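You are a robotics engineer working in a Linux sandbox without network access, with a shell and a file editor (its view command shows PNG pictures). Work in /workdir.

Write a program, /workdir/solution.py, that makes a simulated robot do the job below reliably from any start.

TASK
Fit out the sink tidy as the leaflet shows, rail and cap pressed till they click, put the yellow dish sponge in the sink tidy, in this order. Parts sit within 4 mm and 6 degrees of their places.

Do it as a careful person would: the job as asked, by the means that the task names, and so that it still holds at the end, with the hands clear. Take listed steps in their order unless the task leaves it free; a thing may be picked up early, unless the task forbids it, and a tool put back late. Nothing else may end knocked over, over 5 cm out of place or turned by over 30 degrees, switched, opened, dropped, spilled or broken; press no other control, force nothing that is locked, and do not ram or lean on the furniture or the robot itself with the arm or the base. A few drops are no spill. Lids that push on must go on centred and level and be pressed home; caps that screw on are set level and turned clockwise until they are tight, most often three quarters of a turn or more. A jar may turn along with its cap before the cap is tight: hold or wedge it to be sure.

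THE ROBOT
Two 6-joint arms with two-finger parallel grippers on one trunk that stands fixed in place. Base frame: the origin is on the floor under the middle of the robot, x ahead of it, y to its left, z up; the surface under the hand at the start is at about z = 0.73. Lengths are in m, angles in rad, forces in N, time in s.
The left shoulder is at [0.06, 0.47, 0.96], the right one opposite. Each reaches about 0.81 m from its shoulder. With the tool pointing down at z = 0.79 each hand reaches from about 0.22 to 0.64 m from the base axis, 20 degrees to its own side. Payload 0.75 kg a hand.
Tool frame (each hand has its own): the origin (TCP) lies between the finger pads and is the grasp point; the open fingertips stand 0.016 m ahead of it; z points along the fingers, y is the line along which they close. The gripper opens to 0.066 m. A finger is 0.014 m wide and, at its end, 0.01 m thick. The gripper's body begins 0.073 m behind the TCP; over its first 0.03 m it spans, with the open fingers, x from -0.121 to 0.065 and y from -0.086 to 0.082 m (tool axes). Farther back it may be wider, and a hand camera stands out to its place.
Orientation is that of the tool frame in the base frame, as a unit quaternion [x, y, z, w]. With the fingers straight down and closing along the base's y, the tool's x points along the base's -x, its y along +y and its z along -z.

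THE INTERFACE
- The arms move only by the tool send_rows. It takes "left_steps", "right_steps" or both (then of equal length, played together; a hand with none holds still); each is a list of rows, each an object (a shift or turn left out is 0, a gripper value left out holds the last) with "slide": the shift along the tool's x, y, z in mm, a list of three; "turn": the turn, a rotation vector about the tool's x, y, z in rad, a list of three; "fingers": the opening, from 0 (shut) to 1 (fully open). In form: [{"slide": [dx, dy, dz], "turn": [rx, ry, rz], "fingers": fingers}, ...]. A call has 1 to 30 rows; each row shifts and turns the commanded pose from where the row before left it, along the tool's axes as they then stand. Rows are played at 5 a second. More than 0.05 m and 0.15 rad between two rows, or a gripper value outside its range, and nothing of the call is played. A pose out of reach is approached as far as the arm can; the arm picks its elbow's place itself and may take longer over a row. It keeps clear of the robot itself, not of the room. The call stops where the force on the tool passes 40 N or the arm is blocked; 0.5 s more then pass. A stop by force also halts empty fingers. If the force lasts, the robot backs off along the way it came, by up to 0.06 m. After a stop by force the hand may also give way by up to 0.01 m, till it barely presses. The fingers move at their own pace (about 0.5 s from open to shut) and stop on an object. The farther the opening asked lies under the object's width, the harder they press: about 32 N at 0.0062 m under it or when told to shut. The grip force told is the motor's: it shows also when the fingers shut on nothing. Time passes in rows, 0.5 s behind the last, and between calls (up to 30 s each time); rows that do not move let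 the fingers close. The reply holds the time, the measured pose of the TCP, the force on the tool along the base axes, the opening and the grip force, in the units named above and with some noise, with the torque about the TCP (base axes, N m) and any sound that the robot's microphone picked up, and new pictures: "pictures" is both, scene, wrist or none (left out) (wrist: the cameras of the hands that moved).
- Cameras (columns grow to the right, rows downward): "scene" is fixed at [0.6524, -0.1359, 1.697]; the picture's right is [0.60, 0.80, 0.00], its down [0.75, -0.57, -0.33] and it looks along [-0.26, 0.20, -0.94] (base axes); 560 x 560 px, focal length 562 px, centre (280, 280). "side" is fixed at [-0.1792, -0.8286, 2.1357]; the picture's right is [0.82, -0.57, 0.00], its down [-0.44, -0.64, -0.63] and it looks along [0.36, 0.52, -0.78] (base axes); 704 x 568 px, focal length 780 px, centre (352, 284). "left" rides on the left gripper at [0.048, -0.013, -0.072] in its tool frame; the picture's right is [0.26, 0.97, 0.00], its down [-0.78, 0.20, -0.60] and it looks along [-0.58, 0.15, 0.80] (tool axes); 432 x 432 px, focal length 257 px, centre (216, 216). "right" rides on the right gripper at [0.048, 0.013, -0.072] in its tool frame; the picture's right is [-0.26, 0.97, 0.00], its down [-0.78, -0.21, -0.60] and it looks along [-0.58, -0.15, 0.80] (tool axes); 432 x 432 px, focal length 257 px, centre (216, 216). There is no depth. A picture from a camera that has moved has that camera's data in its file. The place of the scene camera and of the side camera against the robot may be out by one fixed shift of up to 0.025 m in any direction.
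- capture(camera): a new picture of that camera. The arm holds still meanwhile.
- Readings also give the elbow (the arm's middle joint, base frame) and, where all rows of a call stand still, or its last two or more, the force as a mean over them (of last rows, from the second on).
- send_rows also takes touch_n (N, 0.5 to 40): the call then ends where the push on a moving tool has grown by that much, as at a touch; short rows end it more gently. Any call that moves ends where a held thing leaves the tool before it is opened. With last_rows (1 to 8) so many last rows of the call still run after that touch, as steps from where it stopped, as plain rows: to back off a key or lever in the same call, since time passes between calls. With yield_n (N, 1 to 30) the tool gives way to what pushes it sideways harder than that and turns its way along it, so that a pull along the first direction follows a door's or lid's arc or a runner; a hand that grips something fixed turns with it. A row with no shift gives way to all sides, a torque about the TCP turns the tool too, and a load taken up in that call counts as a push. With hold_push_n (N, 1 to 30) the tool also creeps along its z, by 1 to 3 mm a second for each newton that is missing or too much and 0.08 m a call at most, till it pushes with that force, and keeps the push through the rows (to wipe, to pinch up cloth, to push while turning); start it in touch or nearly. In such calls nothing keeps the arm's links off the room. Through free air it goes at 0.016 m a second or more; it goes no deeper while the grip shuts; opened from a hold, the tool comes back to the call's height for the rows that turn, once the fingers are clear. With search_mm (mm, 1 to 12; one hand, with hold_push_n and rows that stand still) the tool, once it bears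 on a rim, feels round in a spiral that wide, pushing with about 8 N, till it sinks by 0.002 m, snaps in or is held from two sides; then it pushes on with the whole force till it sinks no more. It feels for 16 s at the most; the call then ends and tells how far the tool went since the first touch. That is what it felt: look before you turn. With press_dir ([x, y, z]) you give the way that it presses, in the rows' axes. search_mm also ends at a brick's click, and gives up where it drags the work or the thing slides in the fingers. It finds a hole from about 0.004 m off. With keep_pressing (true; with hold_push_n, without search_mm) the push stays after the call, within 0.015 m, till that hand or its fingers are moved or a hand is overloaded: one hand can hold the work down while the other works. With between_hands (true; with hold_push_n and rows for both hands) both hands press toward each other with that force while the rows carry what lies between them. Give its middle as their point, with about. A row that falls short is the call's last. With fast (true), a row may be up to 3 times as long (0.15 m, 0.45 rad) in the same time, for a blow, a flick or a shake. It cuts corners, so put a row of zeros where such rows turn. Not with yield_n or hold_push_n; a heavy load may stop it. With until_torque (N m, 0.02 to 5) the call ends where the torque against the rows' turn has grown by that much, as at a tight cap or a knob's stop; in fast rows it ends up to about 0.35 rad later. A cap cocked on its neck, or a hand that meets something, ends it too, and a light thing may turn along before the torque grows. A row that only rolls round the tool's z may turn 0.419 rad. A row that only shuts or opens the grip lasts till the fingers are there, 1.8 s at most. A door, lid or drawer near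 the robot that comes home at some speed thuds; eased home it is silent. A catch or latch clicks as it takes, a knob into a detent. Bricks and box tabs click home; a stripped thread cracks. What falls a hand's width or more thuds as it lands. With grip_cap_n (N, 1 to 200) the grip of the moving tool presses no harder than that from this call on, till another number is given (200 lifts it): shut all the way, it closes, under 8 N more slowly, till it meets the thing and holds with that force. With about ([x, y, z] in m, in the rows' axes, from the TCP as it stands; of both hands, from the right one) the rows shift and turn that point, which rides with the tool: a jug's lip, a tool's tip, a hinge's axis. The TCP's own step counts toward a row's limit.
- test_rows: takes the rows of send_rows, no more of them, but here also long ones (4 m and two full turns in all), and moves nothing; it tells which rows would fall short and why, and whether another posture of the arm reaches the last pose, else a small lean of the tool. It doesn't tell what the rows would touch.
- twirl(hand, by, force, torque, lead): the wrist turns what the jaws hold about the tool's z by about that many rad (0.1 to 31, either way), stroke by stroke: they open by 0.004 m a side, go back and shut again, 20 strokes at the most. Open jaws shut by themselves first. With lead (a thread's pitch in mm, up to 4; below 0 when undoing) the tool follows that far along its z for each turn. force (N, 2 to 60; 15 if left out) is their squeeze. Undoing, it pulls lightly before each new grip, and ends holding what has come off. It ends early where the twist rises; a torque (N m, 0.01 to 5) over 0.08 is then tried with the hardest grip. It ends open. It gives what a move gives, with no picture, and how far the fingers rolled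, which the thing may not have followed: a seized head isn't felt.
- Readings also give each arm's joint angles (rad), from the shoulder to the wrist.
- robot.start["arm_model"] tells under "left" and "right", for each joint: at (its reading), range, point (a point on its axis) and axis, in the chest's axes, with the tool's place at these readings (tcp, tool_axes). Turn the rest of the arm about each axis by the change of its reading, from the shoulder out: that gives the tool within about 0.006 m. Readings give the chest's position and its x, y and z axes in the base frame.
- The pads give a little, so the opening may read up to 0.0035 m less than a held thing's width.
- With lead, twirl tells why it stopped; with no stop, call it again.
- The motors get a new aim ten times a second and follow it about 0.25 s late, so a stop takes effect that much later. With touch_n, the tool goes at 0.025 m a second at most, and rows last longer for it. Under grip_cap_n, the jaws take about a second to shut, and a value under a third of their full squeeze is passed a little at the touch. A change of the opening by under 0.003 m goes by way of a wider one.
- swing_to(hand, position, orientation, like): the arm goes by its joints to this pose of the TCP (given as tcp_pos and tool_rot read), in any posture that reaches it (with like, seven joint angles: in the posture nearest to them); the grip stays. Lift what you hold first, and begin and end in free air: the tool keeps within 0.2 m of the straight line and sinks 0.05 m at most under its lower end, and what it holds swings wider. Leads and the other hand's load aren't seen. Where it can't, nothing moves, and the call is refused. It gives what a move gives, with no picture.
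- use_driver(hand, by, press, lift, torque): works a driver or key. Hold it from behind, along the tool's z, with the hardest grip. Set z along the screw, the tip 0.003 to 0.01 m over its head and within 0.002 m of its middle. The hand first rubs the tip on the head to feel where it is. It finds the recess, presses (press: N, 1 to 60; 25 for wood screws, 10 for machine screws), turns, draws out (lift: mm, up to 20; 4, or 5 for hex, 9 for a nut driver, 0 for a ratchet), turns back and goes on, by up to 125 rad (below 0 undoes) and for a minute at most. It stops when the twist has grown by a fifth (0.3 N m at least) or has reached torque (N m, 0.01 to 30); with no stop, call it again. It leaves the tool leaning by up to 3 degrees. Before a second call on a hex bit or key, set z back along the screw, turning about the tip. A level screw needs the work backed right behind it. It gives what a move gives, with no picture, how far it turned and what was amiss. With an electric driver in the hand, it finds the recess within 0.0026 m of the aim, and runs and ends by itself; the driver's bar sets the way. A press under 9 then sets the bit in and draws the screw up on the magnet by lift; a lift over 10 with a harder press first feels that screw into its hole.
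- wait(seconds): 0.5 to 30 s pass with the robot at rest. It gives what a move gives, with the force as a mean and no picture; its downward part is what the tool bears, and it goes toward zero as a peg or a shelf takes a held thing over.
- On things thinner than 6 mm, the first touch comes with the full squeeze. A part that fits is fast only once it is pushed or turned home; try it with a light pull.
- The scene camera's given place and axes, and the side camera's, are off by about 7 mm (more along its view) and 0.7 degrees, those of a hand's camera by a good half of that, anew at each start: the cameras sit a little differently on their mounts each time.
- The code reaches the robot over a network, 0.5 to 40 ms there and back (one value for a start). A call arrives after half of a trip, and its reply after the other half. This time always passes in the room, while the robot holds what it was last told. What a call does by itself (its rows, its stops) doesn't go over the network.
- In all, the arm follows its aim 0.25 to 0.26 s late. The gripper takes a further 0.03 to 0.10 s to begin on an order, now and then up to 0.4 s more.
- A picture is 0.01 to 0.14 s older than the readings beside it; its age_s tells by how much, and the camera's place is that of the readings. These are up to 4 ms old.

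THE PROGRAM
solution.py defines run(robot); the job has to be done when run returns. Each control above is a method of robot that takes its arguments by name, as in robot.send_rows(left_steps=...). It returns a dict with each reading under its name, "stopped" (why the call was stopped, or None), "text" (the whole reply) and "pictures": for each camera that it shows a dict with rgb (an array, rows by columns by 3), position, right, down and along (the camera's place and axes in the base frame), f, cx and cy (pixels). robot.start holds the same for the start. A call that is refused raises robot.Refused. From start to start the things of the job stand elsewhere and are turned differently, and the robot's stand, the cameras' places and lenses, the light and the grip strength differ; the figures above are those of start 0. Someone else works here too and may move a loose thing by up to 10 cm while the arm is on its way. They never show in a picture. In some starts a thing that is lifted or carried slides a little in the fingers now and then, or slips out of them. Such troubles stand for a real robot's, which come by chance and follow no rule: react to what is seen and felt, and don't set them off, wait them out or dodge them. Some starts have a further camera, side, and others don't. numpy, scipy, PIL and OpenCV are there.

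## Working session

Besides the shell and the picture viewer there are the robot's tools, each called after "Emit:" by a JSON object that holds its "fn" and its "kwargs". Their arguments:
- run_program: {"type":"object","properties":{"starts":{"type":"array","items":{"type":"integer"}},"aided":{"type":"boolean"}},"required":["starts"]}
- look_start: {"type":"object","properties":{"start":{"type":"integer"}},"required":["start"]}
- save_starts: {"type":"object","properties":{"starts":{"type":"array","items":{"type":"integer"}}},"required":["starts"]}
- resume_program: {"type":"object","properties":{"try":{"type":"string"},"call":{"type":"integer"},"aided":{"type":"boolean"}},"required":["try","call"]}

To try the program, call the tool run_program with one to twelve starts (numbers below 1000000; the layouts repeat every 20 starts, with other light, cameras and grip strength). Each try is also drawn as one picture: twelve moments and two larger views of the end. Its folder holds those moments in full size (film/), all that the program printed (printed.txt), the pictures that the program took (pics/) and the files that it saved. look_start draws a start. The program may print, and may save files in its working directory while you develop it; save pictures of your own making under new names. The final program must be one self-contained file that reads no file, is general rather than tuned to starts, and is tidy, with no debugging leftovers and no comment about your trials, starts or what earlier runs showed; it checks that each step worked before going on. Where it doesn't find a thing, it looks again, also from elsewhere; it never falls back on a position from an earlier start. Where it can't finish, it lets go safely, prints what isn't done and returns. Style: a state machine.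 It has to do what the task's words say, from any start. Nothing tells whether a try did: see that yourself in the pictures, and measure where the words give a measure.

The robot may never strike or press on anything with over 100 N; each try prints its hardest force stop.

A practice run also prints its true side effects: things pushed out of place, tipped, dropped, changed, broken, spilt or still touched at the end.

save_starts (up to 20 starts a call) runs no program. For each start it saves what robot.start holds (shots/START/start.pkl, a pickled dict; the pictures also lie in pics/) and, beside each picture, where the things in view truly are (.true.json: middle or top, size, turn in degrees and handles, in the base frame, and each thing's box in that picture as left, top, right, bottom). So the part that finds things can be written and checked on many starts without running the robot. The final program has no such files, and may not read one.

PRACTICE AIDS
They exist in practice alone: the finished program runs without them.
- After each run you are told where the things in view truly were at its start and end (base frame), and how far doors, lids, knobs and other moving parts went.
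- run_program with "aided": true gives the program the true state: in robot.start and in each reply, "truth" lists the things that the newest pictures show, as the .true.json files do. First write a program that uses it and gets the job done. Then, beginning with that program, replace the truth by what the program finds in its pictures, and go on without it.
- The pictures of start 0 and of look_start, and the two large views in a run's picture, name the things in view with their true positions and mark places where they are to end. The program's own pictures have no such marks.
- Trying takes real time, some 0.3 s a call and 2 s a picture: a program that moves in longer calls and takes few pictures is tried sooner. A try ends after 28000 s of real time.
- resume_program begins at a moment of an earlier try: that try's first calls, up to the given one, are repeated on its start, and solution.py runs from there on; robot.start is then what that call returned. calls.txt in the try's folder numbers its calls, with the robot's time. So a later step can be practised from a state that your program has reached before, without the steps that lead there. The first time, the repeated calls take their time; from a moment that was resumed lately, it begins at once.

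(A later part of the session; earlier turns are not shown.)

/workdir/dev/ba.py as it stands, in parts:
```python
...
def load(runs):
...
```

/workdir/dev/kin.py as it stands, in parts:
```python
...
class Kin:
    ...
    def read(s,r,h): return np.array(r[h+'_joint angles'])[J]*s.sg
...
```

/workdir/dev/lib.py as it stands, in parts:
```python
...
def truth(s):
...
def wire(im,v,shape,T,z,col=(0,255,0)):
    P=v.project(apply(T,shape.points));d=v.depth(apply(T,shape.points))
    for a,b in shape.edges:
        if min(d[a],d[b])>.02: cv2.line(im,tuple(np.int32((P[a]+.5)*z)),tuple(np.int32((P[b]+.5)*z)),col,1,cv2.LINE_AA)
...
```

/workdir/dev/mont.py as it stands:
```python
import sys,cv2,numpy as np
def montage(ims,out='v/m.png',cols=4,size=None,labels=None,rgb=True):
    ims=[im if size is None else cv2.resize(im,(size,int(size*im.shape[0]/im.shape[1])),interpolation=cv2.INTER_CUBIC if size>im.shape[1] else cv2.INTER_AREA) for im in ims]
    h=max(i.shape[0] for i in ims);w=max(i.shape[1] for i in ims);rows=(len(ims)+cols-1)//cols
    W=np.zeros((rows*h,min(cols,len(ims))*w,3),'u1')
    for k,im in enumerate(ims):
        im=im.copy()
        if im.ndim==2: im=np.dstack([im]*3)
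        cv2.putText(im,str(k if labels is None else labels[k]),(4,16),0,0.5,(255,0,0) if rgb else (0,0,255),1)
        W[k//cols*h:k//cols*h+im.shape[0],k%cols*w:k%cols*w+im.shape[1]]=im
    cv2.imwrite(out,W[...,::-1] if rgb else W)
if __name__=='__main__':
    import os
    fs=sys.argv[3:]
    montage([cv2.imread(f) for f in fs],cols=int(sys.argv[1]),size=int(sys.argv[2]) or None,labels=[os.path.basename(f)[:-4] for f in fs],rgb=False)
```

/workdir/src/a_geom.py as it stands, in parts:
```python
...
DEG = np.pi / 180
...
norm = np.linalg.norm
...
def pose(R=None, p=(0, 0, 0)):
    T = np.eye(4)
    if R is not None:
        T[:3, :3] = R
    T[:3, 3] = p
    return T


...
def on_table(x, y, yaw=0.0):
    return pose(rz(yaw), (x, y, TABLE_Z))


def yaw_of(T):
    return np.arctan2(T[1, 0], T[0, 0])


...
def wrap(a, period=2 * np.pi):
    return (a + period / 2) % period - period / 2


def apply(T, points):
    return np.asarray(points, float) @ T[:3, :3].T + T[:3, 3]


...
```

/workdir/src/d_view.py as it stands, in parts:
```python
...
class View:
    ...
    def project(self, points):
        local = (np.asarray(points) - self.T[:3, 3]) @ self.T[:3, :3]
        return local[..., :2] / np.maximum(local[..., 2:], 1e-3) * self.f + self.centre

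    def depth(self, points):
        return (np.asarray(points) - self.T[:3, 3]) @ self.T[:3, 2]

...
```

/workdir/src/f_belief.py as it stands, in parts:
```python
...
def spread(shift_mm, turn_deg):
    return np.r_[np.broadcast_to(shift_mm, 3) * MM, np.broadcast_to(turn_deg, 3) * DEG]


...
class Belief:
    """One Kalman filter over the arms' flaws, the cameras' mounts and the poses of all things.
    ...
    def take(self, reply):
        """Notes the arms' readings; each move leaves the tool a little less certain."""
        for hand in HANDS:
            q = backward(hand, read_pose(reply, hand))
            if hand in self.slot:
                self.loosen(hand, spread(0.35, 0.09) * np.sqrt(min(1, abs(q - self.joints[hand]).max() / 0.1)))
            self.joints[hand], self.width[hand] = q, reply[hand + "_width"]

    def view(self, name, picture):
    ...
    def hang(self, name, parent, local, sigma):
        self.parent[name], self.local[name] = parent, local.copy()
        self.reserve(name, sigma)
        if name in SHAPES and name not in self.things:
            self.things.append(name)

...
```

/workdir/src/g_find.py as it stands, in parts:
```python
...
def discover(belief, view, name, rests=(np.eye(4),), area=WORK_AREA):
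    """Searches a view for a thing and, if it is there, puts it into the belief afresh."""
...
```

Emit:
{"fn": "run_program", "kwargs": {"starts": [10,11,12,13,14,15,16,17,18,19]}}

```text
start 10: the program ran to its end; ended at 6 s after 7 calls; force stops 0; side effects: none; picture: runs/012_start10/film.png
truly, at the start (base frame, m): sink tidy middle [0.448, -0.055, 0.748], turned -91.0 degrees; drain grid middle [0.614, 0.027, 0.76], turned -97.0 degrees; soap bottle middle [0.433, -0.291, 0.783], turned 15.0 degrees; pot brush middle [0.537, -0.307, 0.769], turned -164.0 degrees; cloth rail middle [0.638, -0.26, 0.799], turned -77.0 degrees; soap cap middle [0.623, -0.11, 0.743], turned -147.0 degrees; dish sponge middle [0.544, 0.244, 0.75]; sink tidy top [0.44, -0.024, 0.741], turned -91.0 degrees; rail block middle [0.638, -0.26, 0.75], turned -77.0 degrees
truly, at the end (base frame, m): sink tidy middle [0.448, -0.055, 0.748], turned -91.0 degrees; drain grid middle [0.614, 0.027, 0.76], turned -97.0 degrees; soap bottle middle [0.433, -0.291, 0.783], turned 15.0 degrees; pot brush middle [0.537, -0.307, 0.769], turned -164.0 degrees; cloth rail middle [0.638, -0.26, 0.799], turned -77.0 degrees; soap cap middle [0.623, -0.11, 0.743], turned -147.0 degrees; dish sponge middle [0.544, 0.244, 0.75]; sink tidy top [0.44, -0.024, 0.741], turned -91.0 degrees; dish sponge middle [0.547, 0.328, 0.75]; steel bowl middle [0.546, 0.286, 0.767], turned -92.0 degrees

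start 11: the program ran to its end; ended at 5 s after 7 calls; force stops 0; side effects: none; picture: runs/012_start11/film.png
truly, at the start (base frame, m): sink tidy middle [0.34, -0.084, 0.748], turned 76.0 degrees; drain grid middle [0.53, -0.03, 0.76], turned 90.0 degrees; soap bottle middle [0.395, -0.289, 0.783], turned -134.0 degrees; pot brush middle [0.273, -0.308, 0.769], turned -162.0 degrees; cloth rail middle [0.56, -0.25, 0.799], turned -86.0 degrees; soap cap middle [0.484, -0.357, 0.743], turned -122.0 degrees; dish sponge middle [0.422, 0.204, 0.75]; sink tidy top [0.34, -0.116, 0.741], turned 76.0 degrees; steel bowl middle [0.415, 0.245, 0.767], turned -80.0 degrees; dish sponge middle [0.408, 0.287, 0.75]; rail block middle [0.56, -0.25, 0.75], turned -86.0 degrees; leaflet middle [0.722, 0.012, 0.863], turned -89.0 degrees
truly, at the end (base frame, m): sink tidy middle [0.34, -0.084, 0.748], turned 76.0 degrees; drain grid middle [0.53, -0.03, 0.76], turned 90.0 degrees; soap bottle middle [0.395, -0.289, 0.783], turned -134.0 degrees; pot brush middle [0.273, -0.308, 0.769], turned -162.0 degrees; cloth rail middle [0.56, -0.25, 0.799], turned -86.0 degrees; soap cap middle [0.484, -0.357, 0.743], turned -122.0 degrees; dish sponge middle [0.422, 0.204, 0.75]; sink tidy top [0.34, -0.116, 0.741], turned 76.0 degrees; dish sponge middle [0.408, 0.287, 0.75]; steel bowl middle [0.415, 0.245, 0.767], turned -80.0 degrees

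start 12: the program ran to its end; ended at 6 s after 7 calls; force stops 0; side effects: none; picture: runs/012_start12/film.png
truly, at the start (base frame, m): sink tidy middle [0.414, -0.085, 0.748], turned -93.0 degrees; drain grid middle [0.577, -0.051, 0.76], turned -87.0 degrees; soap bottle middle [0.345, -0.29, 0.783], turned 103.0 degrees; pot brush middle [0.427, -0.441, 0.769], turned -56.0 degrees; cloth rail middle [0.58, -0.361, 0.799], turned -85.0 degrees; soap cap middle [0.386, -0.365, 0.743], turned -49.0 degrees; dish sponge middle [0.445, 0.192, 0.75]; sink tidy top [0.407, -0.053, 0.741], turned -93.0 degrees; steel bowl middle [0.438, 0.234, 0.767], turned -81.0 degrees; rail block middle [0.58, -0.361, 0.75], turned -85.0 degrees; dish sponge middle [0.432, 0.275, 0.75]; leaflet middle [0.761, -0.058, 0.863], turned -89.0 degrees
truly, at the end (base frame, m): sink tidy middle [0.414, -0.085, 0.748], turned -93.0 degrees; drain grid middle [0.577, -0.051, 0.76], turned -87.0 degrees; soap bottle middle [0.345, -0.29, 0.783], turned 103.0 degrees; pot brush middle [0.427, -0.441, 0.769], turned -56.0 degrees; cloth rail middle [0.58, -0.361, 0.799], turned -85.0 degrees; soap cap middle [0.386, -0.365, 0.743], turned -49.0 degrees; dish sponge middle [0.445, 0.192, 0.75]; sink tidy top [0.407, -0.053, 0.741], turned -93.0 degrees; dish sponge middle [0.432, 0.275, 0.75]; steel bowl middle [0.438, 0.234, 0.767], turned -81.0 degrees; rail block middle [0.58, -0.361, 0.75], turned -85.0 degrees

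start 13: the program ran to its end; ended at 6 s after 7 calls; force stops 0; side effects: none; picture: runs/012_start13/film.png
truly, at the start (base frame, m): sink tidy middle [0.308, -0.002, 0.748], turned -89.0 degrees; drain grid middle [0.474, 0.061, 0.76], turned -90.0 degrees; soap bottle middle [0.268, -0.224, 0.783], turned -82.0 degrees; pot brush middle [0.354, -0.227, 0.769], turned 133.0 degrees; cloth rail middle [0.476, -0.255, 0.799], turned -91.0 degrees; soap cap middle [0.228, -0.325, 0.743], turned -137.0 degrees; dish sponge middle [0.335, 0.262, 0.75]; sink tidy top [0.299, 0.029, 0.741], turned -89.0 degrees; rail block middle [0.476, -0.255, 0.75], turned -91.0 degrees; steel bowl middle [0.338, 0.304, 0.767], turned -95.0 degrees; dish sponge middle [0.342, 0.346, 0.75]; leaflet middle [0.646, 0.033, 0.863], turned -90.0 degrees
truly, at the end (base frame, m): sink tidy middle [0.308, -0.002, 0.748], turned -89.0 degrees; drain grid middle [0.474, 0.061, 0.76], turned -90.0 degrees; soap bottle middle [0.268, -0.224, 0.783], turned -82.0 degrees; pot brush middle [0.354, -0.227, 0.769], turned 133.0 degrees; cloth rail middle [0.476, -0.255, 0.799], turned -91.0 degrees; soap cap middle [0.228, -0.325, 0.743], turned -137.0 degrees; dish sponge middle [0.335, 0.262, 0.75]; sink tidy top [0.299, 0.029, 0.741], turned -89.0 degrees; dish sponge middle [0.342, 0.346, 0.75]; steel bowl middle [0.338, 0.304, 0.767], turned -95.0 degrees; rail block middle [0.476, -0.255, 0.75], turned -91.0 degrees

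start 14: the program ran to its end; ended at 6 s after 7 calls; force stops 0; side effects: none; picture: runs/012_start14/film.png
truly, at the start (base frame, m): sink tidy middle [0.409, -0.003, 0.748], turned 86.0 degrees; drain grid middle [0.568, 0.055, 0.76], turned -90.0 degrees; soap bottle middle [0.436, -0.3, 0.783], turned 162.0 degrees; pot brush middle [0.331, -0.201, 0.769], turned 92.0 degrees; cloth rail middle [0.579, -0.164, 0.799], turned -80.0 degrees; soap cap middle [0.405, -0.194, 0.743], turned 112.0 degrees; dish sponge middle [0.478, 0.321, 0.75]; sink tidy top [0.415, -0.035, 0.741], turned 86.0 degrees; rail block middle [0.579, -0.164, 0.75], turned -80.0 degrees
truly, at the end (base frame, m): sink tidy middle [0.409, -0.003, 0.748], turned 86.0 degrees; drain grid middle [0.568, 0.055, 0.76], turned -90.0 degrees; soap bottle middle [0.436, -0.3, 0.783], turned 162.0 degrees; pot brush middle [0.331, -0.201, 0.769], turned 92.0 degrees; cloth rail middle [0.579, -0.164, 0.799], turned -80.0 degrees; soap cap middle [0.405, -0.194, 0.743], turned 112.0 degrees; dish sponge middle [0.478, 0.321, 0.75]; sink tidy top [0.415, -0.035, 0.741], turned 86.0 degrees; dish sponge middle [0.464, 0.404, 0.75]; steel bowl middle [0.471, 0.362, 0.767], turned -80.0 degrees

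start 15: the program ran to its end; ended at 5 s after 7 calls; force stops 0; side effects: none; picture: runs/012_start15/film.png
truly, at the start (base frame, m): sink tidy middle [0.342, -0.043, 0.748], turned -95.0 degrees; drain grid middle [0.519, -0.031, 0.76], turned -91.0 degrees; soap bottle middle [0.305, -0.281, 0.783], turned 164.0 degrees; pot brush middle [0.392, -0.287, 0.769], turned -144.0 degrees; cloth rail middle [0.543, -0.308, 0.799], turned -93.0 degrees; soap cap middle [0.354, -0.368, 0.743], turned 136.0 degrees; dish sponge middle [0.395, 0.24, 0.75]; sink tidy top [0.336, -0.011, 0.741], turned -95.0 degrees; steel bowl middle [0.385, 0.28, 0.767], turned -76.0 degrees; rail block middle [0.543, -0.308, 0.75], turned -93.0 degrees; dish sponge middle [0.375, 0.321, 0.75]; leaflet middle [0.713, 0.016, 0.863], turned -85.0 degrees
truly, at the end (base frame, m): sink tidy middle [0.342, -0.043, 0.748], turned -95.0 degrees; drain grid middle [0.519, -0.031, 0.76], turned -91.0 degrees; soap bottle middle [0.305, -0.281, 0.783], turned 164.0 degrees; pot brush middle [0.392, -0.287, 0.769], turned -144.0 degrees; cloth rail middle [0.543, -0.308, 0.799], turned -93.0 degrees; soap cap middle [0.354, -0.368, 0.743], turned 136.0 degrees; dish sponge middle [0.395, 0.24, 0.75]; sink tidy top [0.336, -0.011, 0.741], turned -95.0 degrees; dish sponge middle [0.375, 0.321, 0.75]; steel bowl middle [0.385, 0.28, 0.767], turned -76.0 degrees; rail block middle [0.543, -0.308, 0.75], turned -93.0 degrees

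start 16: the program ran to its end; ended at 5 s after 7 calls; force stops 0; side effects: none; picture: runs/012_start16/film.png
truly, at the start (base frame, m): sink tidy middle [0.374, -0.093, 0.748], turned -83.0 degrees; drain grid middle [0.571, -0.065, 0.76], turned -93.0 degrees; soap bottle middle [0.433, -0.279, 0.783], turned 11.0 degrees; pot brush middle [0.46, -0.44, 0.769], turned -166.0 degrees; cloth rail middle [0.577, -0.285, 0.799], turned -111.0 degrees; soap cap middle [0.441, -0.37, 0.743], turned -178.0 degrees; dish sponge middle [0.444, 0.184, 0.75]; sink tidy top [0.362, -0.063, 0.741], turned -83.0 degrees; steel bowl middle [0.449, 0.226, 0.767], turned -98.0 degrees; dish sponge middle [0.455, 0.268, 0.75]; rail block middle [0.577, -0.285, 0.75], turned -111.0 degrees; leaflet middle [0.776, -0.015, 0.863], turned -89.0 degrees
truly, at the end (base frame, m): sink tidy middle [0.374, -0.093, 0.748], turned -83.0 degrees; drain grid middle [0.571, -0.065, 0.76], turned -93.0 degrees; soap bottle middle [0.433, -0.279, 0.783], turned 11.0 degrees; pot brush middle [0.46, -0.44, 0.769], turned -166.0 degrees; cloth rail middle [0.577, -0.285, 0.799], turned -111.0 degrees; soap cap middle [0.441, -0.37, 0.743], turned -178.0 degrees; dish sponge middle [0.444, 0.184, 0.75]; sink tidy top [0.362, -0.063, 0.741], turned -83.0 degrees; dish sponge middle [0.455, 0.268, 0.75]; steel bowl middle [0.449, 0.226, 0.767], turned -98.0 degrees; rail block middle [0.577, -0.285, 0.75], turned -111.0 degrees

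start 17: the program ran to its end; ended at 6 s after 7 calls; force stops 0; side effects: none; picture: runs/012_start17/film.png
truly, at the start (base frame, m): sink tidy middle [0.339, 0.004, 0.748], turned -101.0 degrees; drain grid middle [0.52, 0.064, 0.76], turned -88.0 degrees; soap bottle middle [0.352, -0.235, 0.783], turned -166.0 degrees; pot brush middle [0.673, -0.169, 0.769], turned -127.0 degrees; cloth rail middle [0.536, -0.176, 0.799], turned -79.0 degrees; soap cap middle [0.409, -0.304, 0.743], turned -16.0 degrees; dish sponge middle [0.384, 0.336, 0.75]; sink tidy top [0.337, 0.036, 0.741], turned -101.0 degrees; steel bowl middle [0.386, 0.378, 0.767], turned -92.0 degrees; dish sponge middle [0.387, 0.42, 0.75]; leaflet middle [0.701, 0.101, 0.863], turned -91.0 degrees; rail block middle [0.536, -0.176, 0.75], turned -79.0 degrees
truly, at the end (base frame, m): sink tidy middle [0.339, 0.004, 0.748], turned -101.0 degrees; drain grid middle [0.52, 0.064, 0.76], turned -88.0 degrees; soap bottle middle [0.352, -0.235, 0.783], turned -166.0 degrees; pot brush middle [0.673, -0.169, 0.769], turned -127.0 degrees; cloth rail middle [0.536, -0.176, 0.799], turned -79.0 degrees; soap cap middle [0.409, -0.304, 0.743], turned -16.0 degrees; dish sponge middle [0.384, 0.336, 0.75]; sink tidy top [0.337, 0.036, 0.741], turned -101.0 degrees; dish sponge middle [0.387, 0.42, 0.75]; steel bowl middle [0.386, 0.378, 0.767], turned -92.0 degrees

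start 18: the program ran to its end; ended at 5 s after 7 calls; force stops 0; side effects: none; picture: runs/012_start18/film.png
truly, at the start (base frame, m): sink tidy middle [0.294, 0.054, 0.748], turned -96.0 degrees; drain grid middle [0.485, 0.145, 0.76], turned -102.0 degrees; soap bottle middle [0.333, -0.196, 0.783], turned -83.0 degrees; pot brush middle [0.313, -0.275, 0.769], turned 167.0 degrees; cloth rail middle [0.454, -0.093, 0.799], turned -84.0 degrees; soap cap middle [0.219, -0.162, 0.743], turned 135.0 degrees; dish sponge middle [0.335, 0.382, 0.75]; sink tidy top [0.289, 0.086, 0.741], turned -96.0 degrees; rail block middle [0.454, -0.093, 0.75], turned -84.0 degrees; steel bowl middle [0.336, 0.424, 0.767], turned -92.0 degrees; dish sponge middle [0.338, 0.466, 0.75]; leaflet middle [0.676, 0.228, 0.863], turned -89.0 degrees
truly, at the end (base frame, m): sink tidy middle [0.294, 0.054, 0.748], turned -96.0 degrees; drain grid middle [0.485, 0.145, 0.76], turned -102.0 degrees; soap bottle middle [0.333, -0.196, 0.783], turned -83.0 degrees; pot brush middle [0.313, -0.275, 0.769], turned 167.0 degrees; cloth rail middle [0.454, -0.093, 0.799], turned -84.0 degrees; soap cap middle [0.219, -0.162, 0.743], turned 135.0 degrees; dish sponge middle [0.335, 0.382, 0.75]; sink tidy top [0.289, 0.086, 0.741], turned -96.0 degrees; steel bowl middle [0.336, 0.424, 0.767], turned -92.0 degrees; dish sponge middle [0.338, 0.466, 0.75]

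start 19: the program ran to its end; ended at 5 s after 7 calls; force stops 0; side effects: none; picture: runs/012_start19/film.png
truly, at the start (base frame, m): sink tidy middle [0.442, -0.051, 0.748], turned 104.0 degrees; drain grid middle [0.619, 0.04, 0.76], turned -90.0 degrees; soap bottle middle [0.473, -0.282, 0.783], turned 40.0 degrees; pot brush middle [0.381, -0.279, 0.769], turned 173.0 degrees; cloth rail middle [0.639, -0.209, 0.799], turned -99.0 degrees; soap cap middle [0.565, -0.261, 0.743], turned 177.0 degrees; dish sponge middle [0.519, 0.256, 0.75]; sink tidy top [0.457, -0.079, 0.741], turned 104.0 degrees; steel bowl middle [0.513, 0.298, 0.767], turned -82.0 degrees; rail block middle [0.639, -0.209, 0.75], turned -99.0 degrees; dish sponge middle [0.507, 0.34, 0.75]
truly, at the end (base frame, m): sink tidy middle [0.442, -0.051, 0.748], turned 104.0 degrees; drain grid middle [0.619, 0.04, 0.76], turned -90.0 degrees; soap bottle middle [0.473, -0.282, 0.783], turned 40.0 degrees; pot brush middle [0.381, -0.279, 0.769], turned 173.0 degrees; cloth rail middle [0.639, -0.209, 0.799], turned -99.0 degrees; soap cap middle [0.565, -0.261, 0.743], turned 177.0 degrees; dish sponge middle [0.519, 0.256, 0.75]; sink tidy top [0.457, -0.079, 0.741], turned 104.0 degrees; dish sponge middle [0.507, 0.34, 0.75]; steel bowl middle [0.513, 0.298, 0.767], turned -82.0 degrees
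```

```bash
cd /workdir && cat >> dev/lib.py <<'E'
def parked(s):
    log=pickle.load(open('/workdir/runs/%s_start%d/log.pkl'%('011' if s<10 else '012',s),'rb'))
    return log[0],log[3],{c:p for r in log[4:] for c,p in r['pictures'].items()}
E
cat > dev/t3.py <<'E'
from lib import *
P=[parked(s)[2] for s in range(20)]
montage([p['scene']['rgb'] for p in P],out='v/m.png',cols=5,size=380)
montage([p[c]['rgb'] for p in P[:10] for c in('left','right')],out='v/m2.png',cols=6,size=320)
E
./py dev/t3.py
```

```text
(no output)
```

View /workdir/v/m.png

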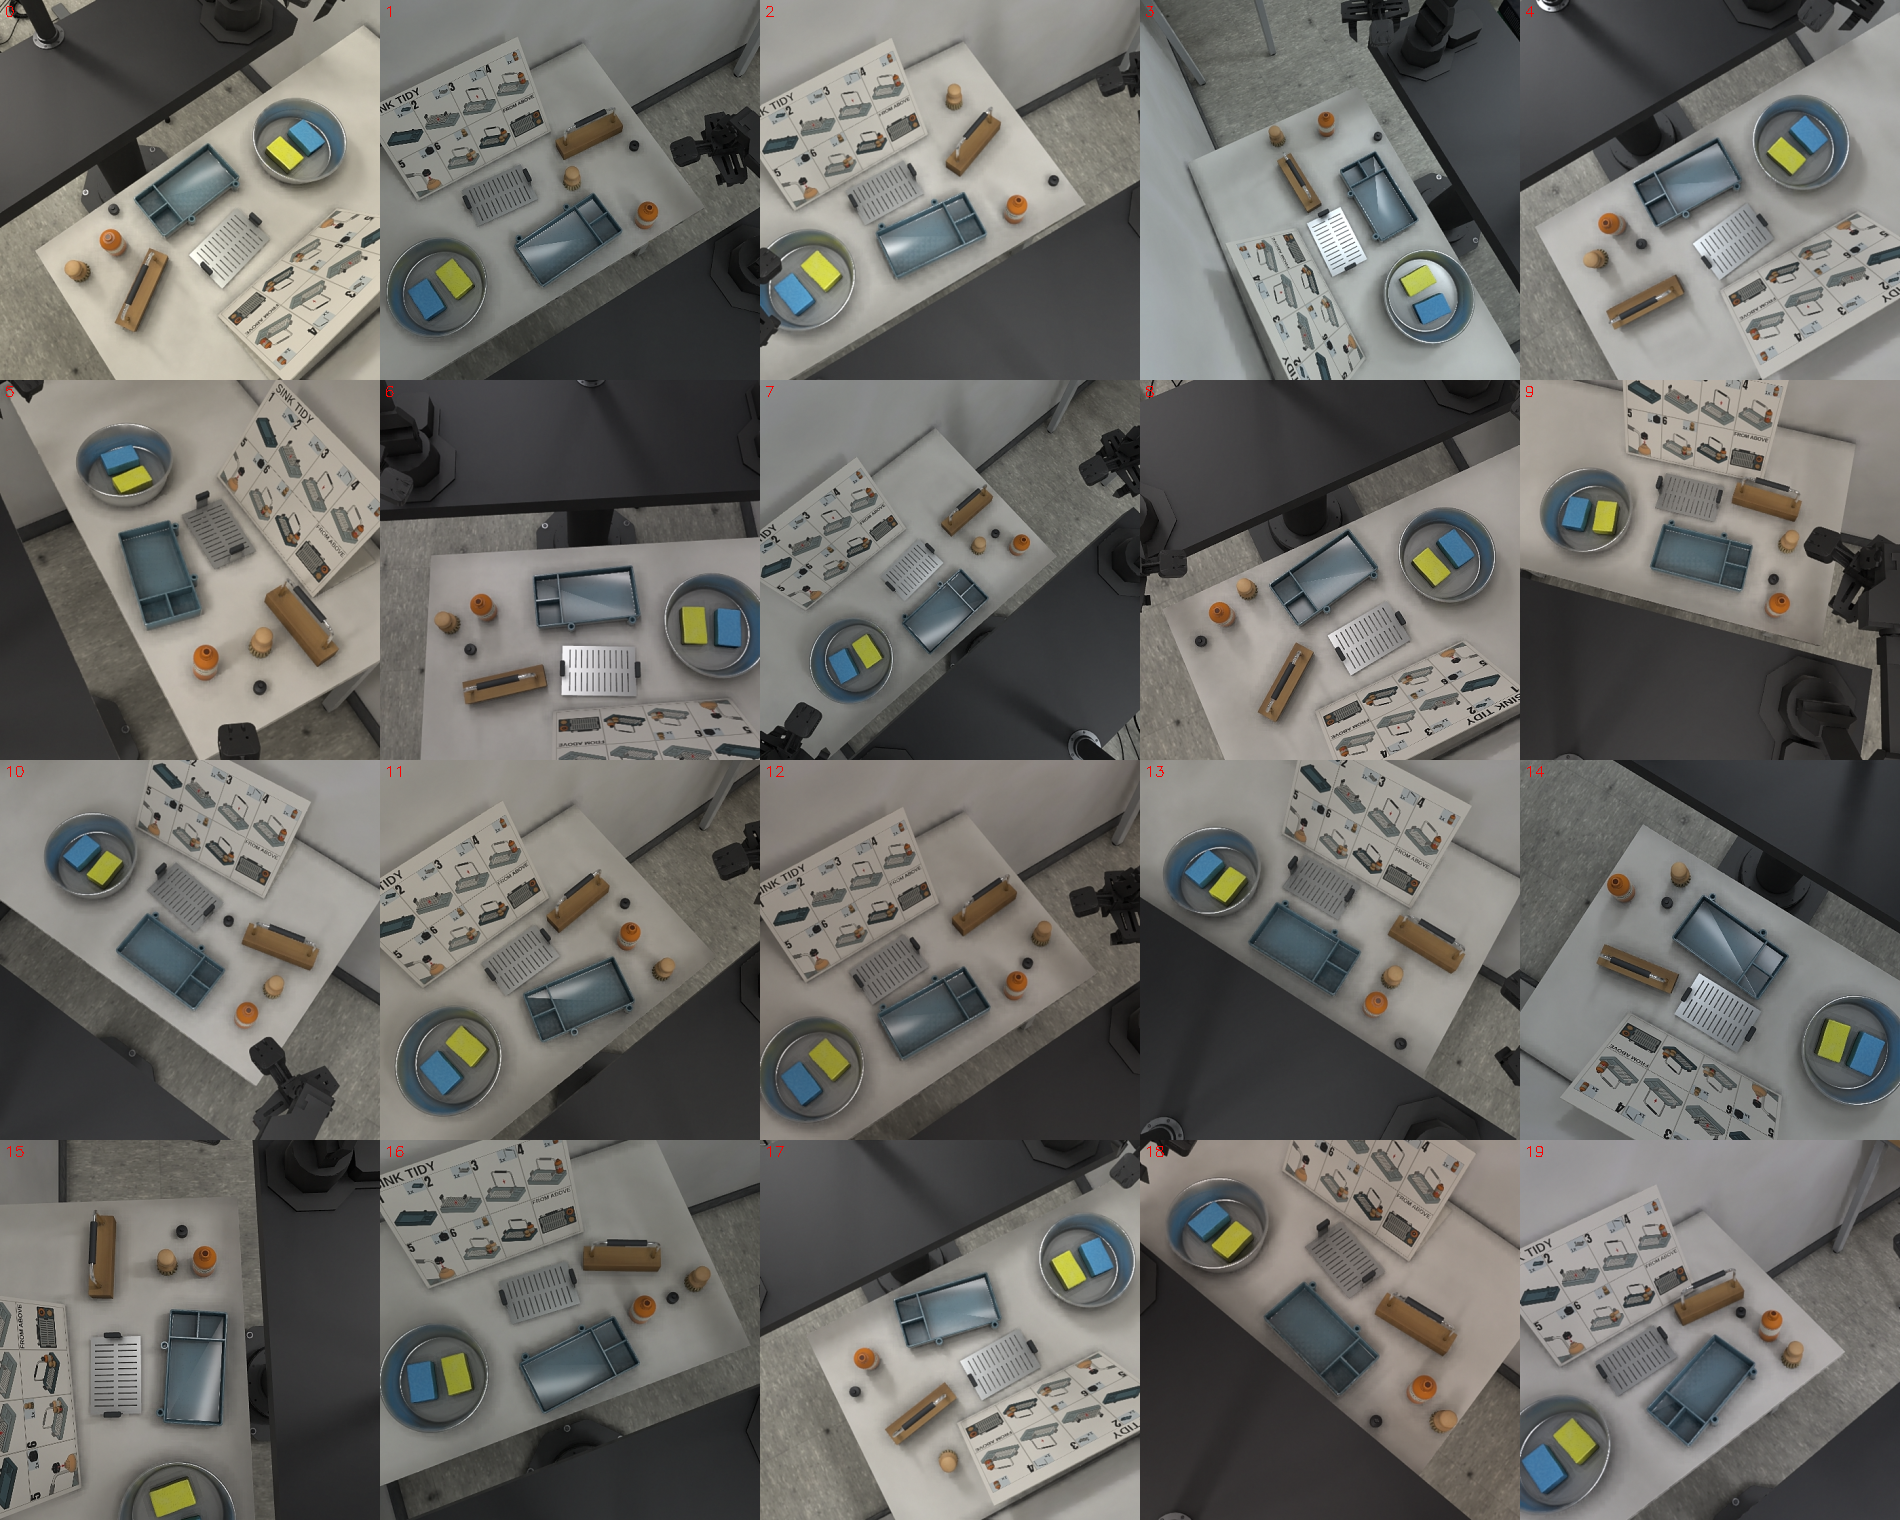

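View /workdir/v/m2.png

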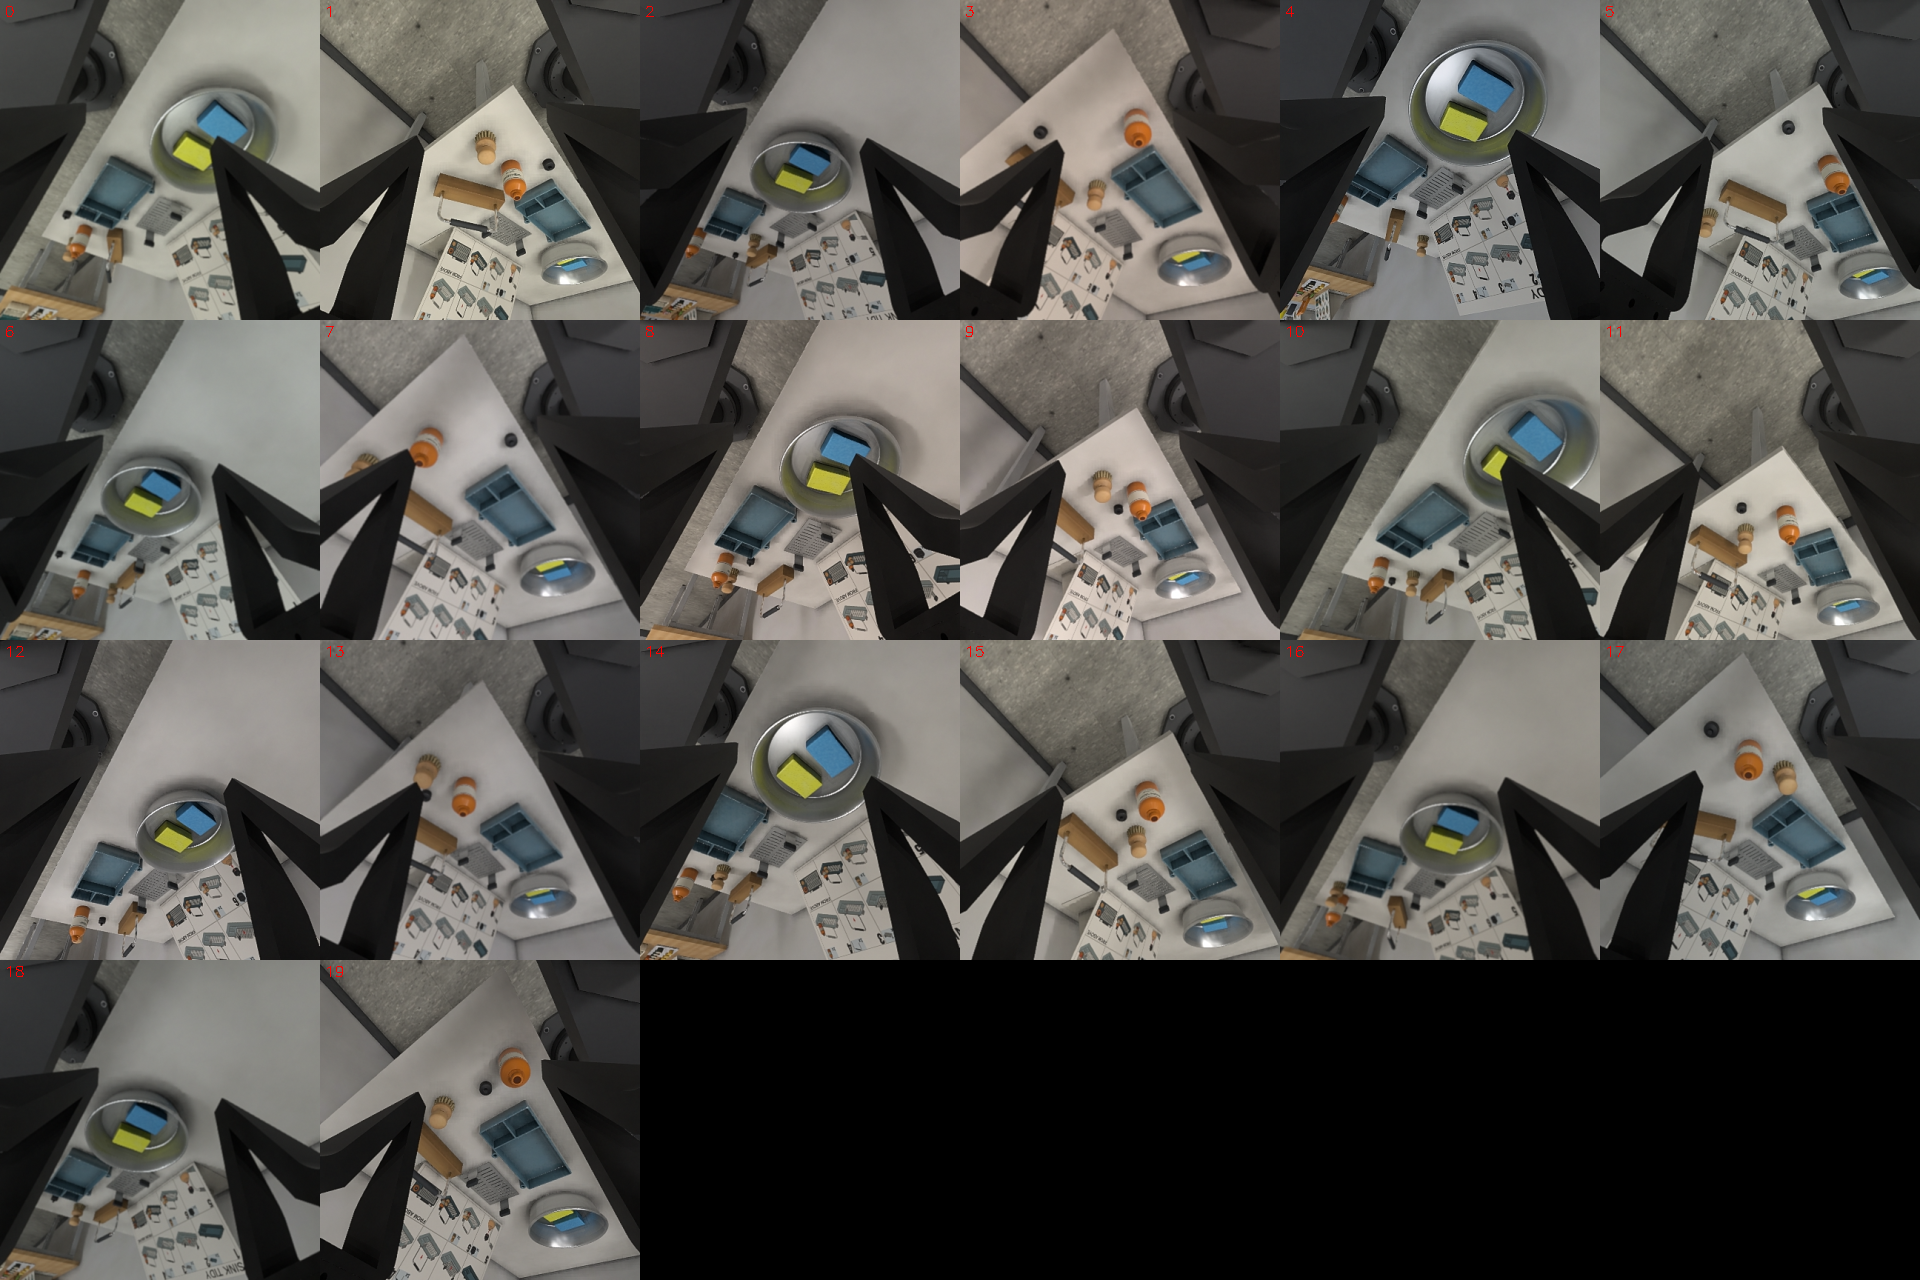

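```bash
cd /workdir && cat > dev/g4.py <<'E'
exec(open("/workdir/dev/lib.py").read())
from multiprocessing import Pool
ORDER=('leaflet','tidy','block','sponge','other sponge','bowl','grid','bottle','brush','cap')
_s=search
def search(view,fits,name,*a,**k):
    r=_s(view,fits,name,*a,**k);SC[name]=[round(float(x[0]),2) for x in r];return r
_f=Belief.fit
def fit(self,views,names):
    r=_f(self,views,names)
    for n in r: SH.setdefault(n,[]).append(round(float(r[n][1]),2))
    return r
Belief.fit=fit
cam=sys.argv[1]
def one(s):
    global SC,SH
    st,rep,pics=parked(s);B=Belief(st);B.take(rep);tr=truth(s);v=B.view(cam,pics[cam]);SC={};SH={};t=time.time()
    for n in ORDER: discover(B,v,n)
    off=np.median([B.pose(n)[:3,3]-tr[n][:3,3] for n in ORDER if n in B.things and n in tr],axis=0)
    out=[]
    for n in ORDER:
        if n not in B.things: out.append('%s MISS %s%s'%(n,SC[n],SH.get(n)));continue
        if n in tr:
            e=norm((B.pose(n)[:3,3]-tr[n][:3,3]-off)[:2])*1e3;a=0 if n in ROUND else wrap(yaw_of(B.pose(n))-yaw_of(tr[n]),2*np.pi if n=='tidy' else np.pi)/DEG
            bad=e>(30 if n=='leaflet' else 12) or abs(a)>6
            if bad: out.append('%s BAD%.0f/%.0f %s%s'%(n,e,a,SC[n],SH.get(n)))
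            else: out.append('%s %d/%d'%(n[:3],SC[n][0]*100,max(SH.get(n,[0]))*100))
    print(s,'%.1fs'%(time.time()-t),' '.join(out),flush=True)
    im=v.rgb.copy()
    for n in B.things: wire(im,v,SHAPES[n],B.pose(n),1)
    return im
ims=Pool(2).map(one,list(map(int,sys.argv[2:] or range(20))),1)
montage(ims,cols=5 if len(ims)>9 else 3,size=380 if len(ims)>9 else 600)
E
./py dev/g4.py scene
```

```text
1 9.5s lea 79/0 tid 85/98 blo 100/98 spo 100/100 oth 100/97 bowl BAD342/0 [0.37, 0.35, 0.34]None gri 94/100 bot 100/78 bru 100/83 cap 100/100
0 10.4s tid 86/89 blo 71/69 spo 100/97 oth 82/78 bow 59/0 gri 95/100 bot 99/77 bru 100/100 cap 81/89
2 5.5s lea 82/0 tid 86/90 blo 100/69 spo 100/100 oth 91/81 bow 38/0 gri 97/100 bot 96/85 bru 95/67 cap 93/100
3 5.5s lea 75/0 tid 81/96 blo 98/97 spo 100/100 oth 100/100 bow 55/0 gri 100/100 bot 99/91 bru 98/93 cap 87/100
4 5.5s tid 62/95 blo 98/95 spo 100/94 oth 87/100 bow 75/0 gri 99/100 bottle MISS [0.98][0.5] bru 100/100 cap 99/100
5 7.8s tid 100/80 blo 100/98 spo 100/71 other sponge MISS [0.63, 0.6, 0.59][0.24, 0.05, 0.07] bow 44/0 gri 85/100 bot 99/84 bru 100/83 cap 97/100
6 7.7s tid 52/91 blo 98/95 spo 100/97 oth 99/96 bow 53/0 gri 100/100 bot 100/66 bru 100/95 cap 86/100
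7 6.4s lea 82/0 tid 60/92 blo 97/67 spo 100/100 oth 95/100 bow 46/0 gri 98/100 bot 96/83 bru 100/100 cap MISS [0.95, 0.81, 0.77][1.0, 0.38]
8 9.7s lea 78/0 tidy MISS [0.59, 0.56, 0.53][0.16, 0.16, 0.09, 0.06] blo 100/100 spo 100/100 oth 100/100 bow 56/0 gri 93/100 bottle MISS [0.99][0.52] bru 99/100 cap 98/100
9 9.7s lea 81/0 tid 95/86 blo 100/100 spo 100/100 oth 82/85 bow 49/0 gri 93/100 bot 99/79 bru 98/72 cap 98/100
11 7.1s lea 76/0 tid 80/94 blo 100/98 spo 100/97 oth 100/100 bow 38/0 gri 97/100 bot 100/87 bru 100/81 cap 98/100
10 10.3s tid 95/88 blo 100/94 spo 100/95 gri 80/100 bot 96/76 bru 100/88 cap 98/100
12 6.8s lea 83/0 tid 87/93 blo 100/98 spo 100/98 oth 100/100 bow 36/0 gri 96/100 bot 98/94 bru 93/86 cap 99/100
13 6.5s lea 84/0 tid 97/92 blo 100/96 spo 100/100 other sponge MISS [0.74, 0.58, 0.52][0.44, 0.27, 0.09] bow 44/0 gri 80/99 bot 98/86 bru 100/86 cap 98/100
14 6.4s tid 65/98 blo 98/95 spo 100/100 bowl MISS [0.34, 0.3, 0.3]None gri 99/100 bot 100/75 bru 99/100 cap 97/100
15 6.0s lea 64/0 tid 64/97 block MISS [0.96, 0.74, 0.55][0.51, 0.3, 0.18] spo 100/97 other sponge MISS [0.32, 0.26, 0.23]None bowl MISS [0.34, 0.32, 0.28]None gri 100/100 bottle MISS [1.0][0.52] bru 100/95 cap 99/100
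17 5.9s lea 79/0 tid 60/84 blo 99/100 spo 100/100 oth 84/97 bow 55/0 gri 97/100 bot 96/73 bru 100/100 cap 91/100
16 7.2s lea 78/0 tid 65/99 blo 100/88 spo 100/100 oth 96/95 bow 50/0 gri 98/100 bot 99/57 bru 99/100 cap 100/100
18 6.1s leaflet BAD24/7 [0.66, 0.63, 0.58]None tid 95/96 blo 100/97 spo 100/89 other sponge MISS [0.72, 0.54, 0.52][0.46, 0.23, 0.03] bowl MISS [0.31, 0.28, 0.27]None gri 81/100 bot 100/86 bru 100/82 cap MISS [1.0, 0.82, 0.76][1.0, 0.27]
19 6.0s tid 93/93 blo 99/96 spo 100/100 oth 98/92 bowl MISS [0.31, 0.31, 0.3]None gri 87/100 bot 99/94 bru 99/89 cap 100/100
```

```bash
cd /workdir && cat >> dev/lib.py <<'E'
def crop(v,T,shape,size=420,pad=1.25,gam=.8):
    c=v.project(apply(T,shape.middle));r=max(12,shape.radius*v.f/v.depth(apply(T,shape.middle))*pad);z=size/(2*r)
    M=np.array([[z,0,size/2-z*c[0]],[0,z,size/2-z*c[1]]])
    im=cv2.warpAffine(np.uint8(255*np.clip(v.rgb/v.white*.75,0,1)**gam),M,(size,size),flags=cv2.INTER_CUBIC)
    P=lambda p:tuple(np.int32(np.clip(M@np.r_[p,1],-1e4,1e4)*8))
    for o in getattr(v,'outlines',{}).values():
        for p,q,w,d in zip(o.pixel,o.target,o.quality,o.offset):
            if w>0: cv2.line(im,P(p),P(q),(255,255,0),1,cv2.LINE_AA,3)
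            cv2.circle(im,P(p),12,(255,0,0) if w==0 else (0,255,0) if abs(d)<1.2 else (255,255,0),-1,cv2.LINE_AA,3)
    return im
E
cat > dev/g5.py <<'E'
from lib import *
ims=[];lab=[]
for a in sys.argv[2:]:
    s,name=a.split(':');s=int(s);cam=sys.argv[1]
    st,rep,pics=parked(s);B=Belief(st);B.take(rep);tr=truth(s);v=B.view(cam,pics[cam])
    if 'bowl' not in tr: tr['bowl']=on_table(*(tr['sponge'][:2,3]+[0,.042]))
    for n,T in tr.items(): B.hang(n,None,T,spread(.5,.3))
    B.fit([v],['tidy','block','sponge','grid']);r=B.fit([v],['tidy','block','sponge','grid',name])
    ims.append(crop(v,B.pose(name),SHAPES[name]));lab.append('%s %d %.2f'%(a,*r[name]))
montage(ims,cols=4,size=420,labels=lab)
E
./py dev/g5.py scene 4:bottle 15:bottle 16:bottle 6:bottle 15:block 7:block 8:tidy 6:tidy 14:bowl 18:bowl 2:brush 5:tidy
```

```text
Traceback (most recent call last):
  File "/workdir/dev/g5.py", line 9, in <module>
    ims.append(crop(v,B.pose(name),SHAPES[name]));lab.append('%s %d %.2f'%(a,*r[name]))
                                                                              ~^^^^^^
KeyError: 'bowl'
```

View /workdir/v/m.png

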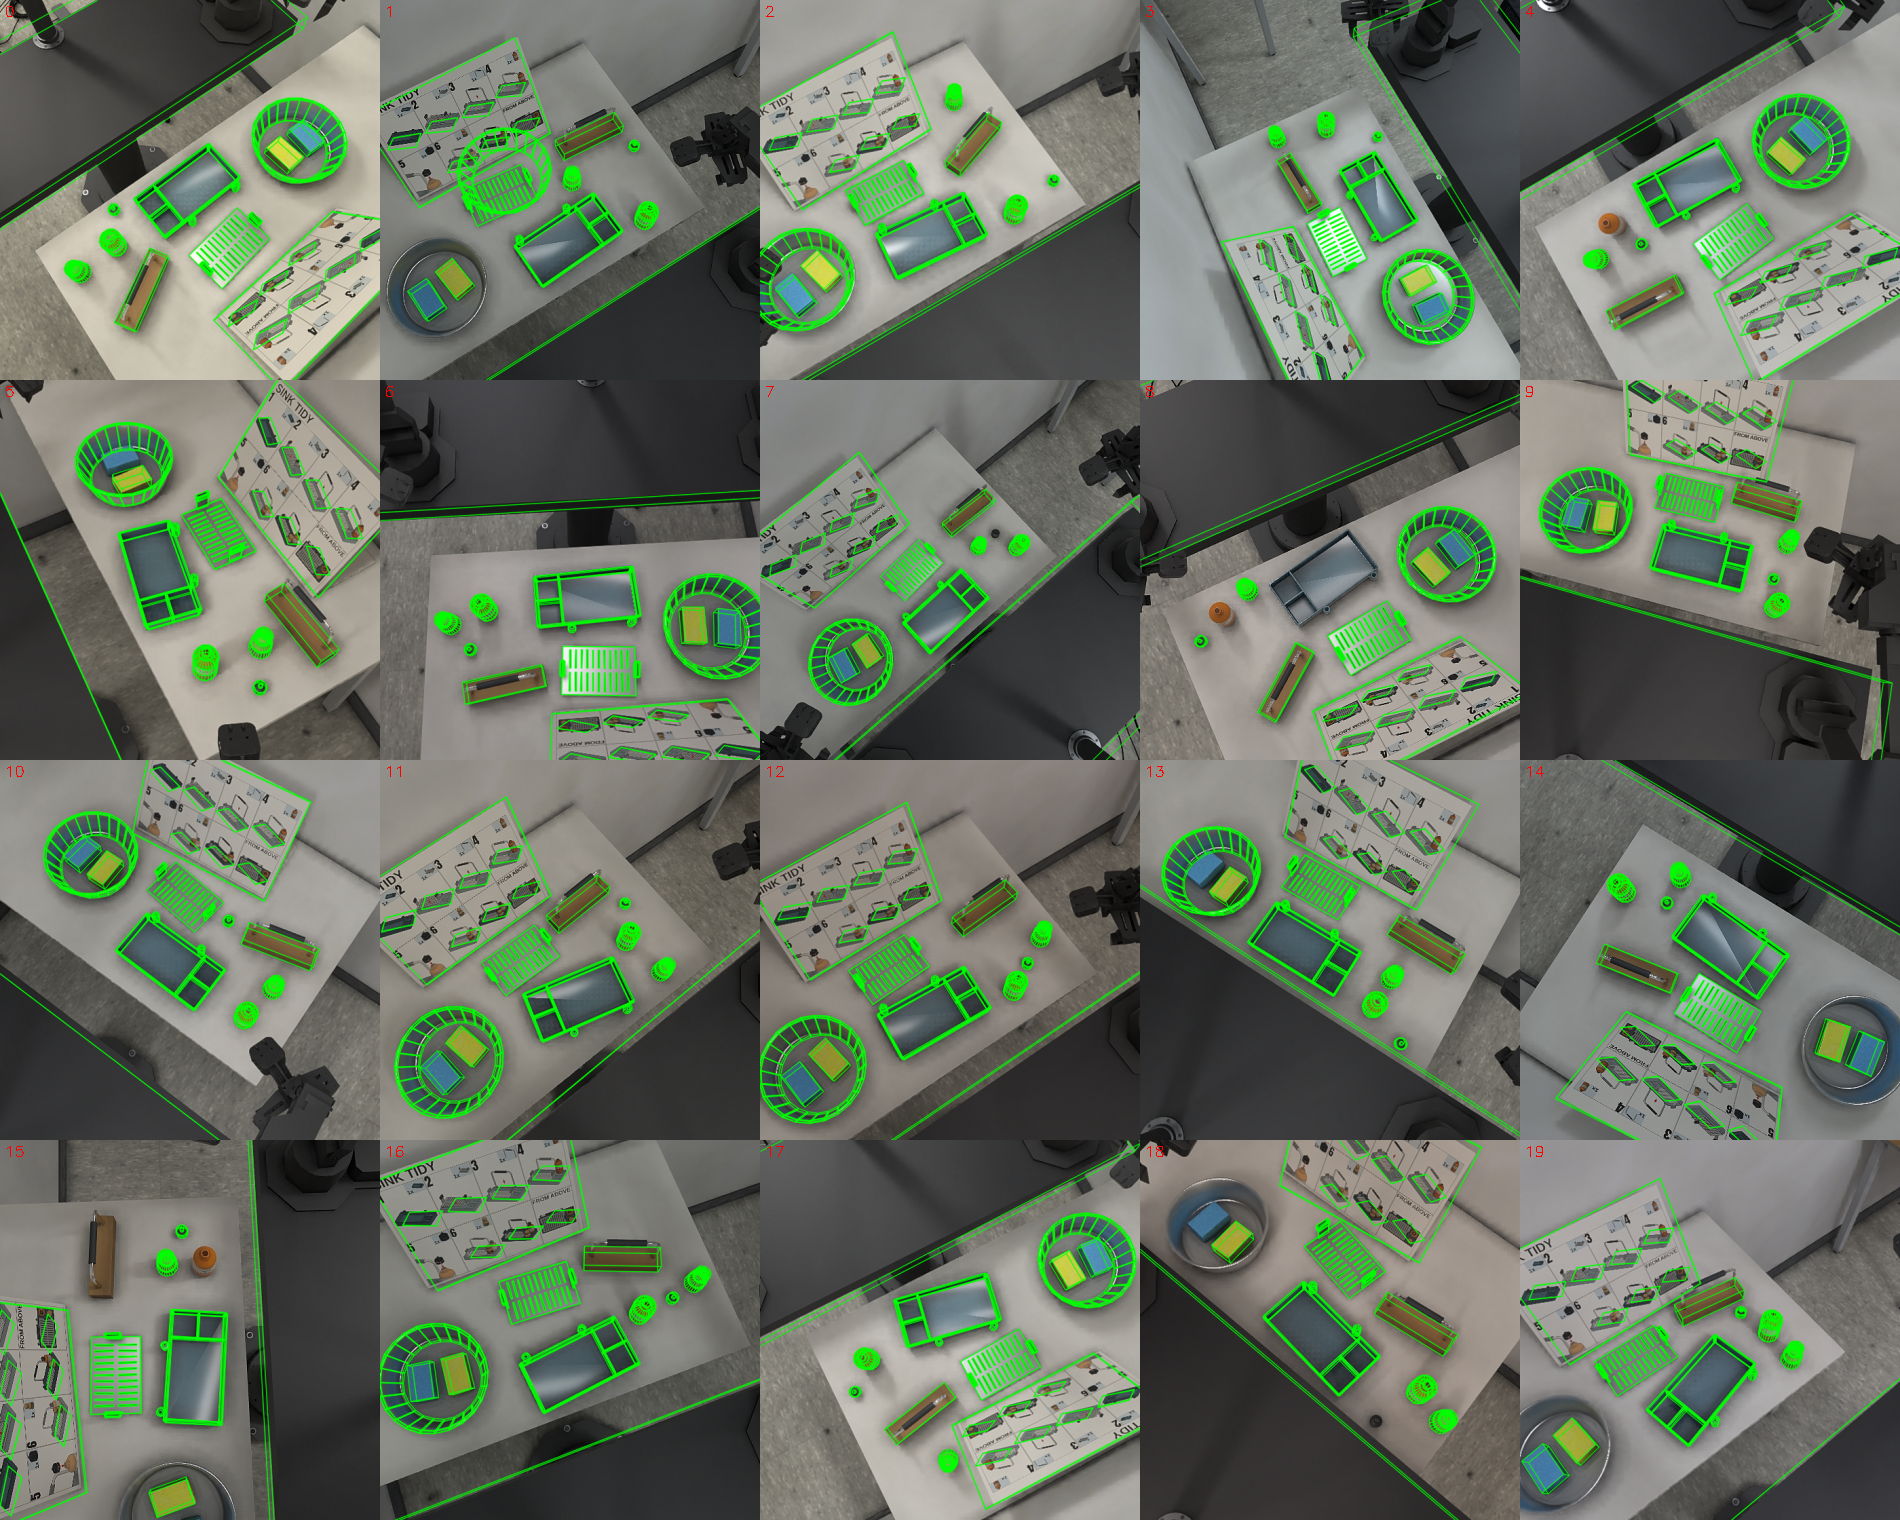

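```bash
cd /workdir && sed -i 's/\*r\[name\])/*r.get(name,(0,0)))/' dev/g5.py && ./py dev/g5.py scene 4:bottle 15:bottle 16:bottle 6:bottle 15:block 7:block 8:tidy 6:tidy 14:bowl 18:bowl 2:brush 5:tidy && cp v/m.png v/a.png
```

```text
(no output)
```

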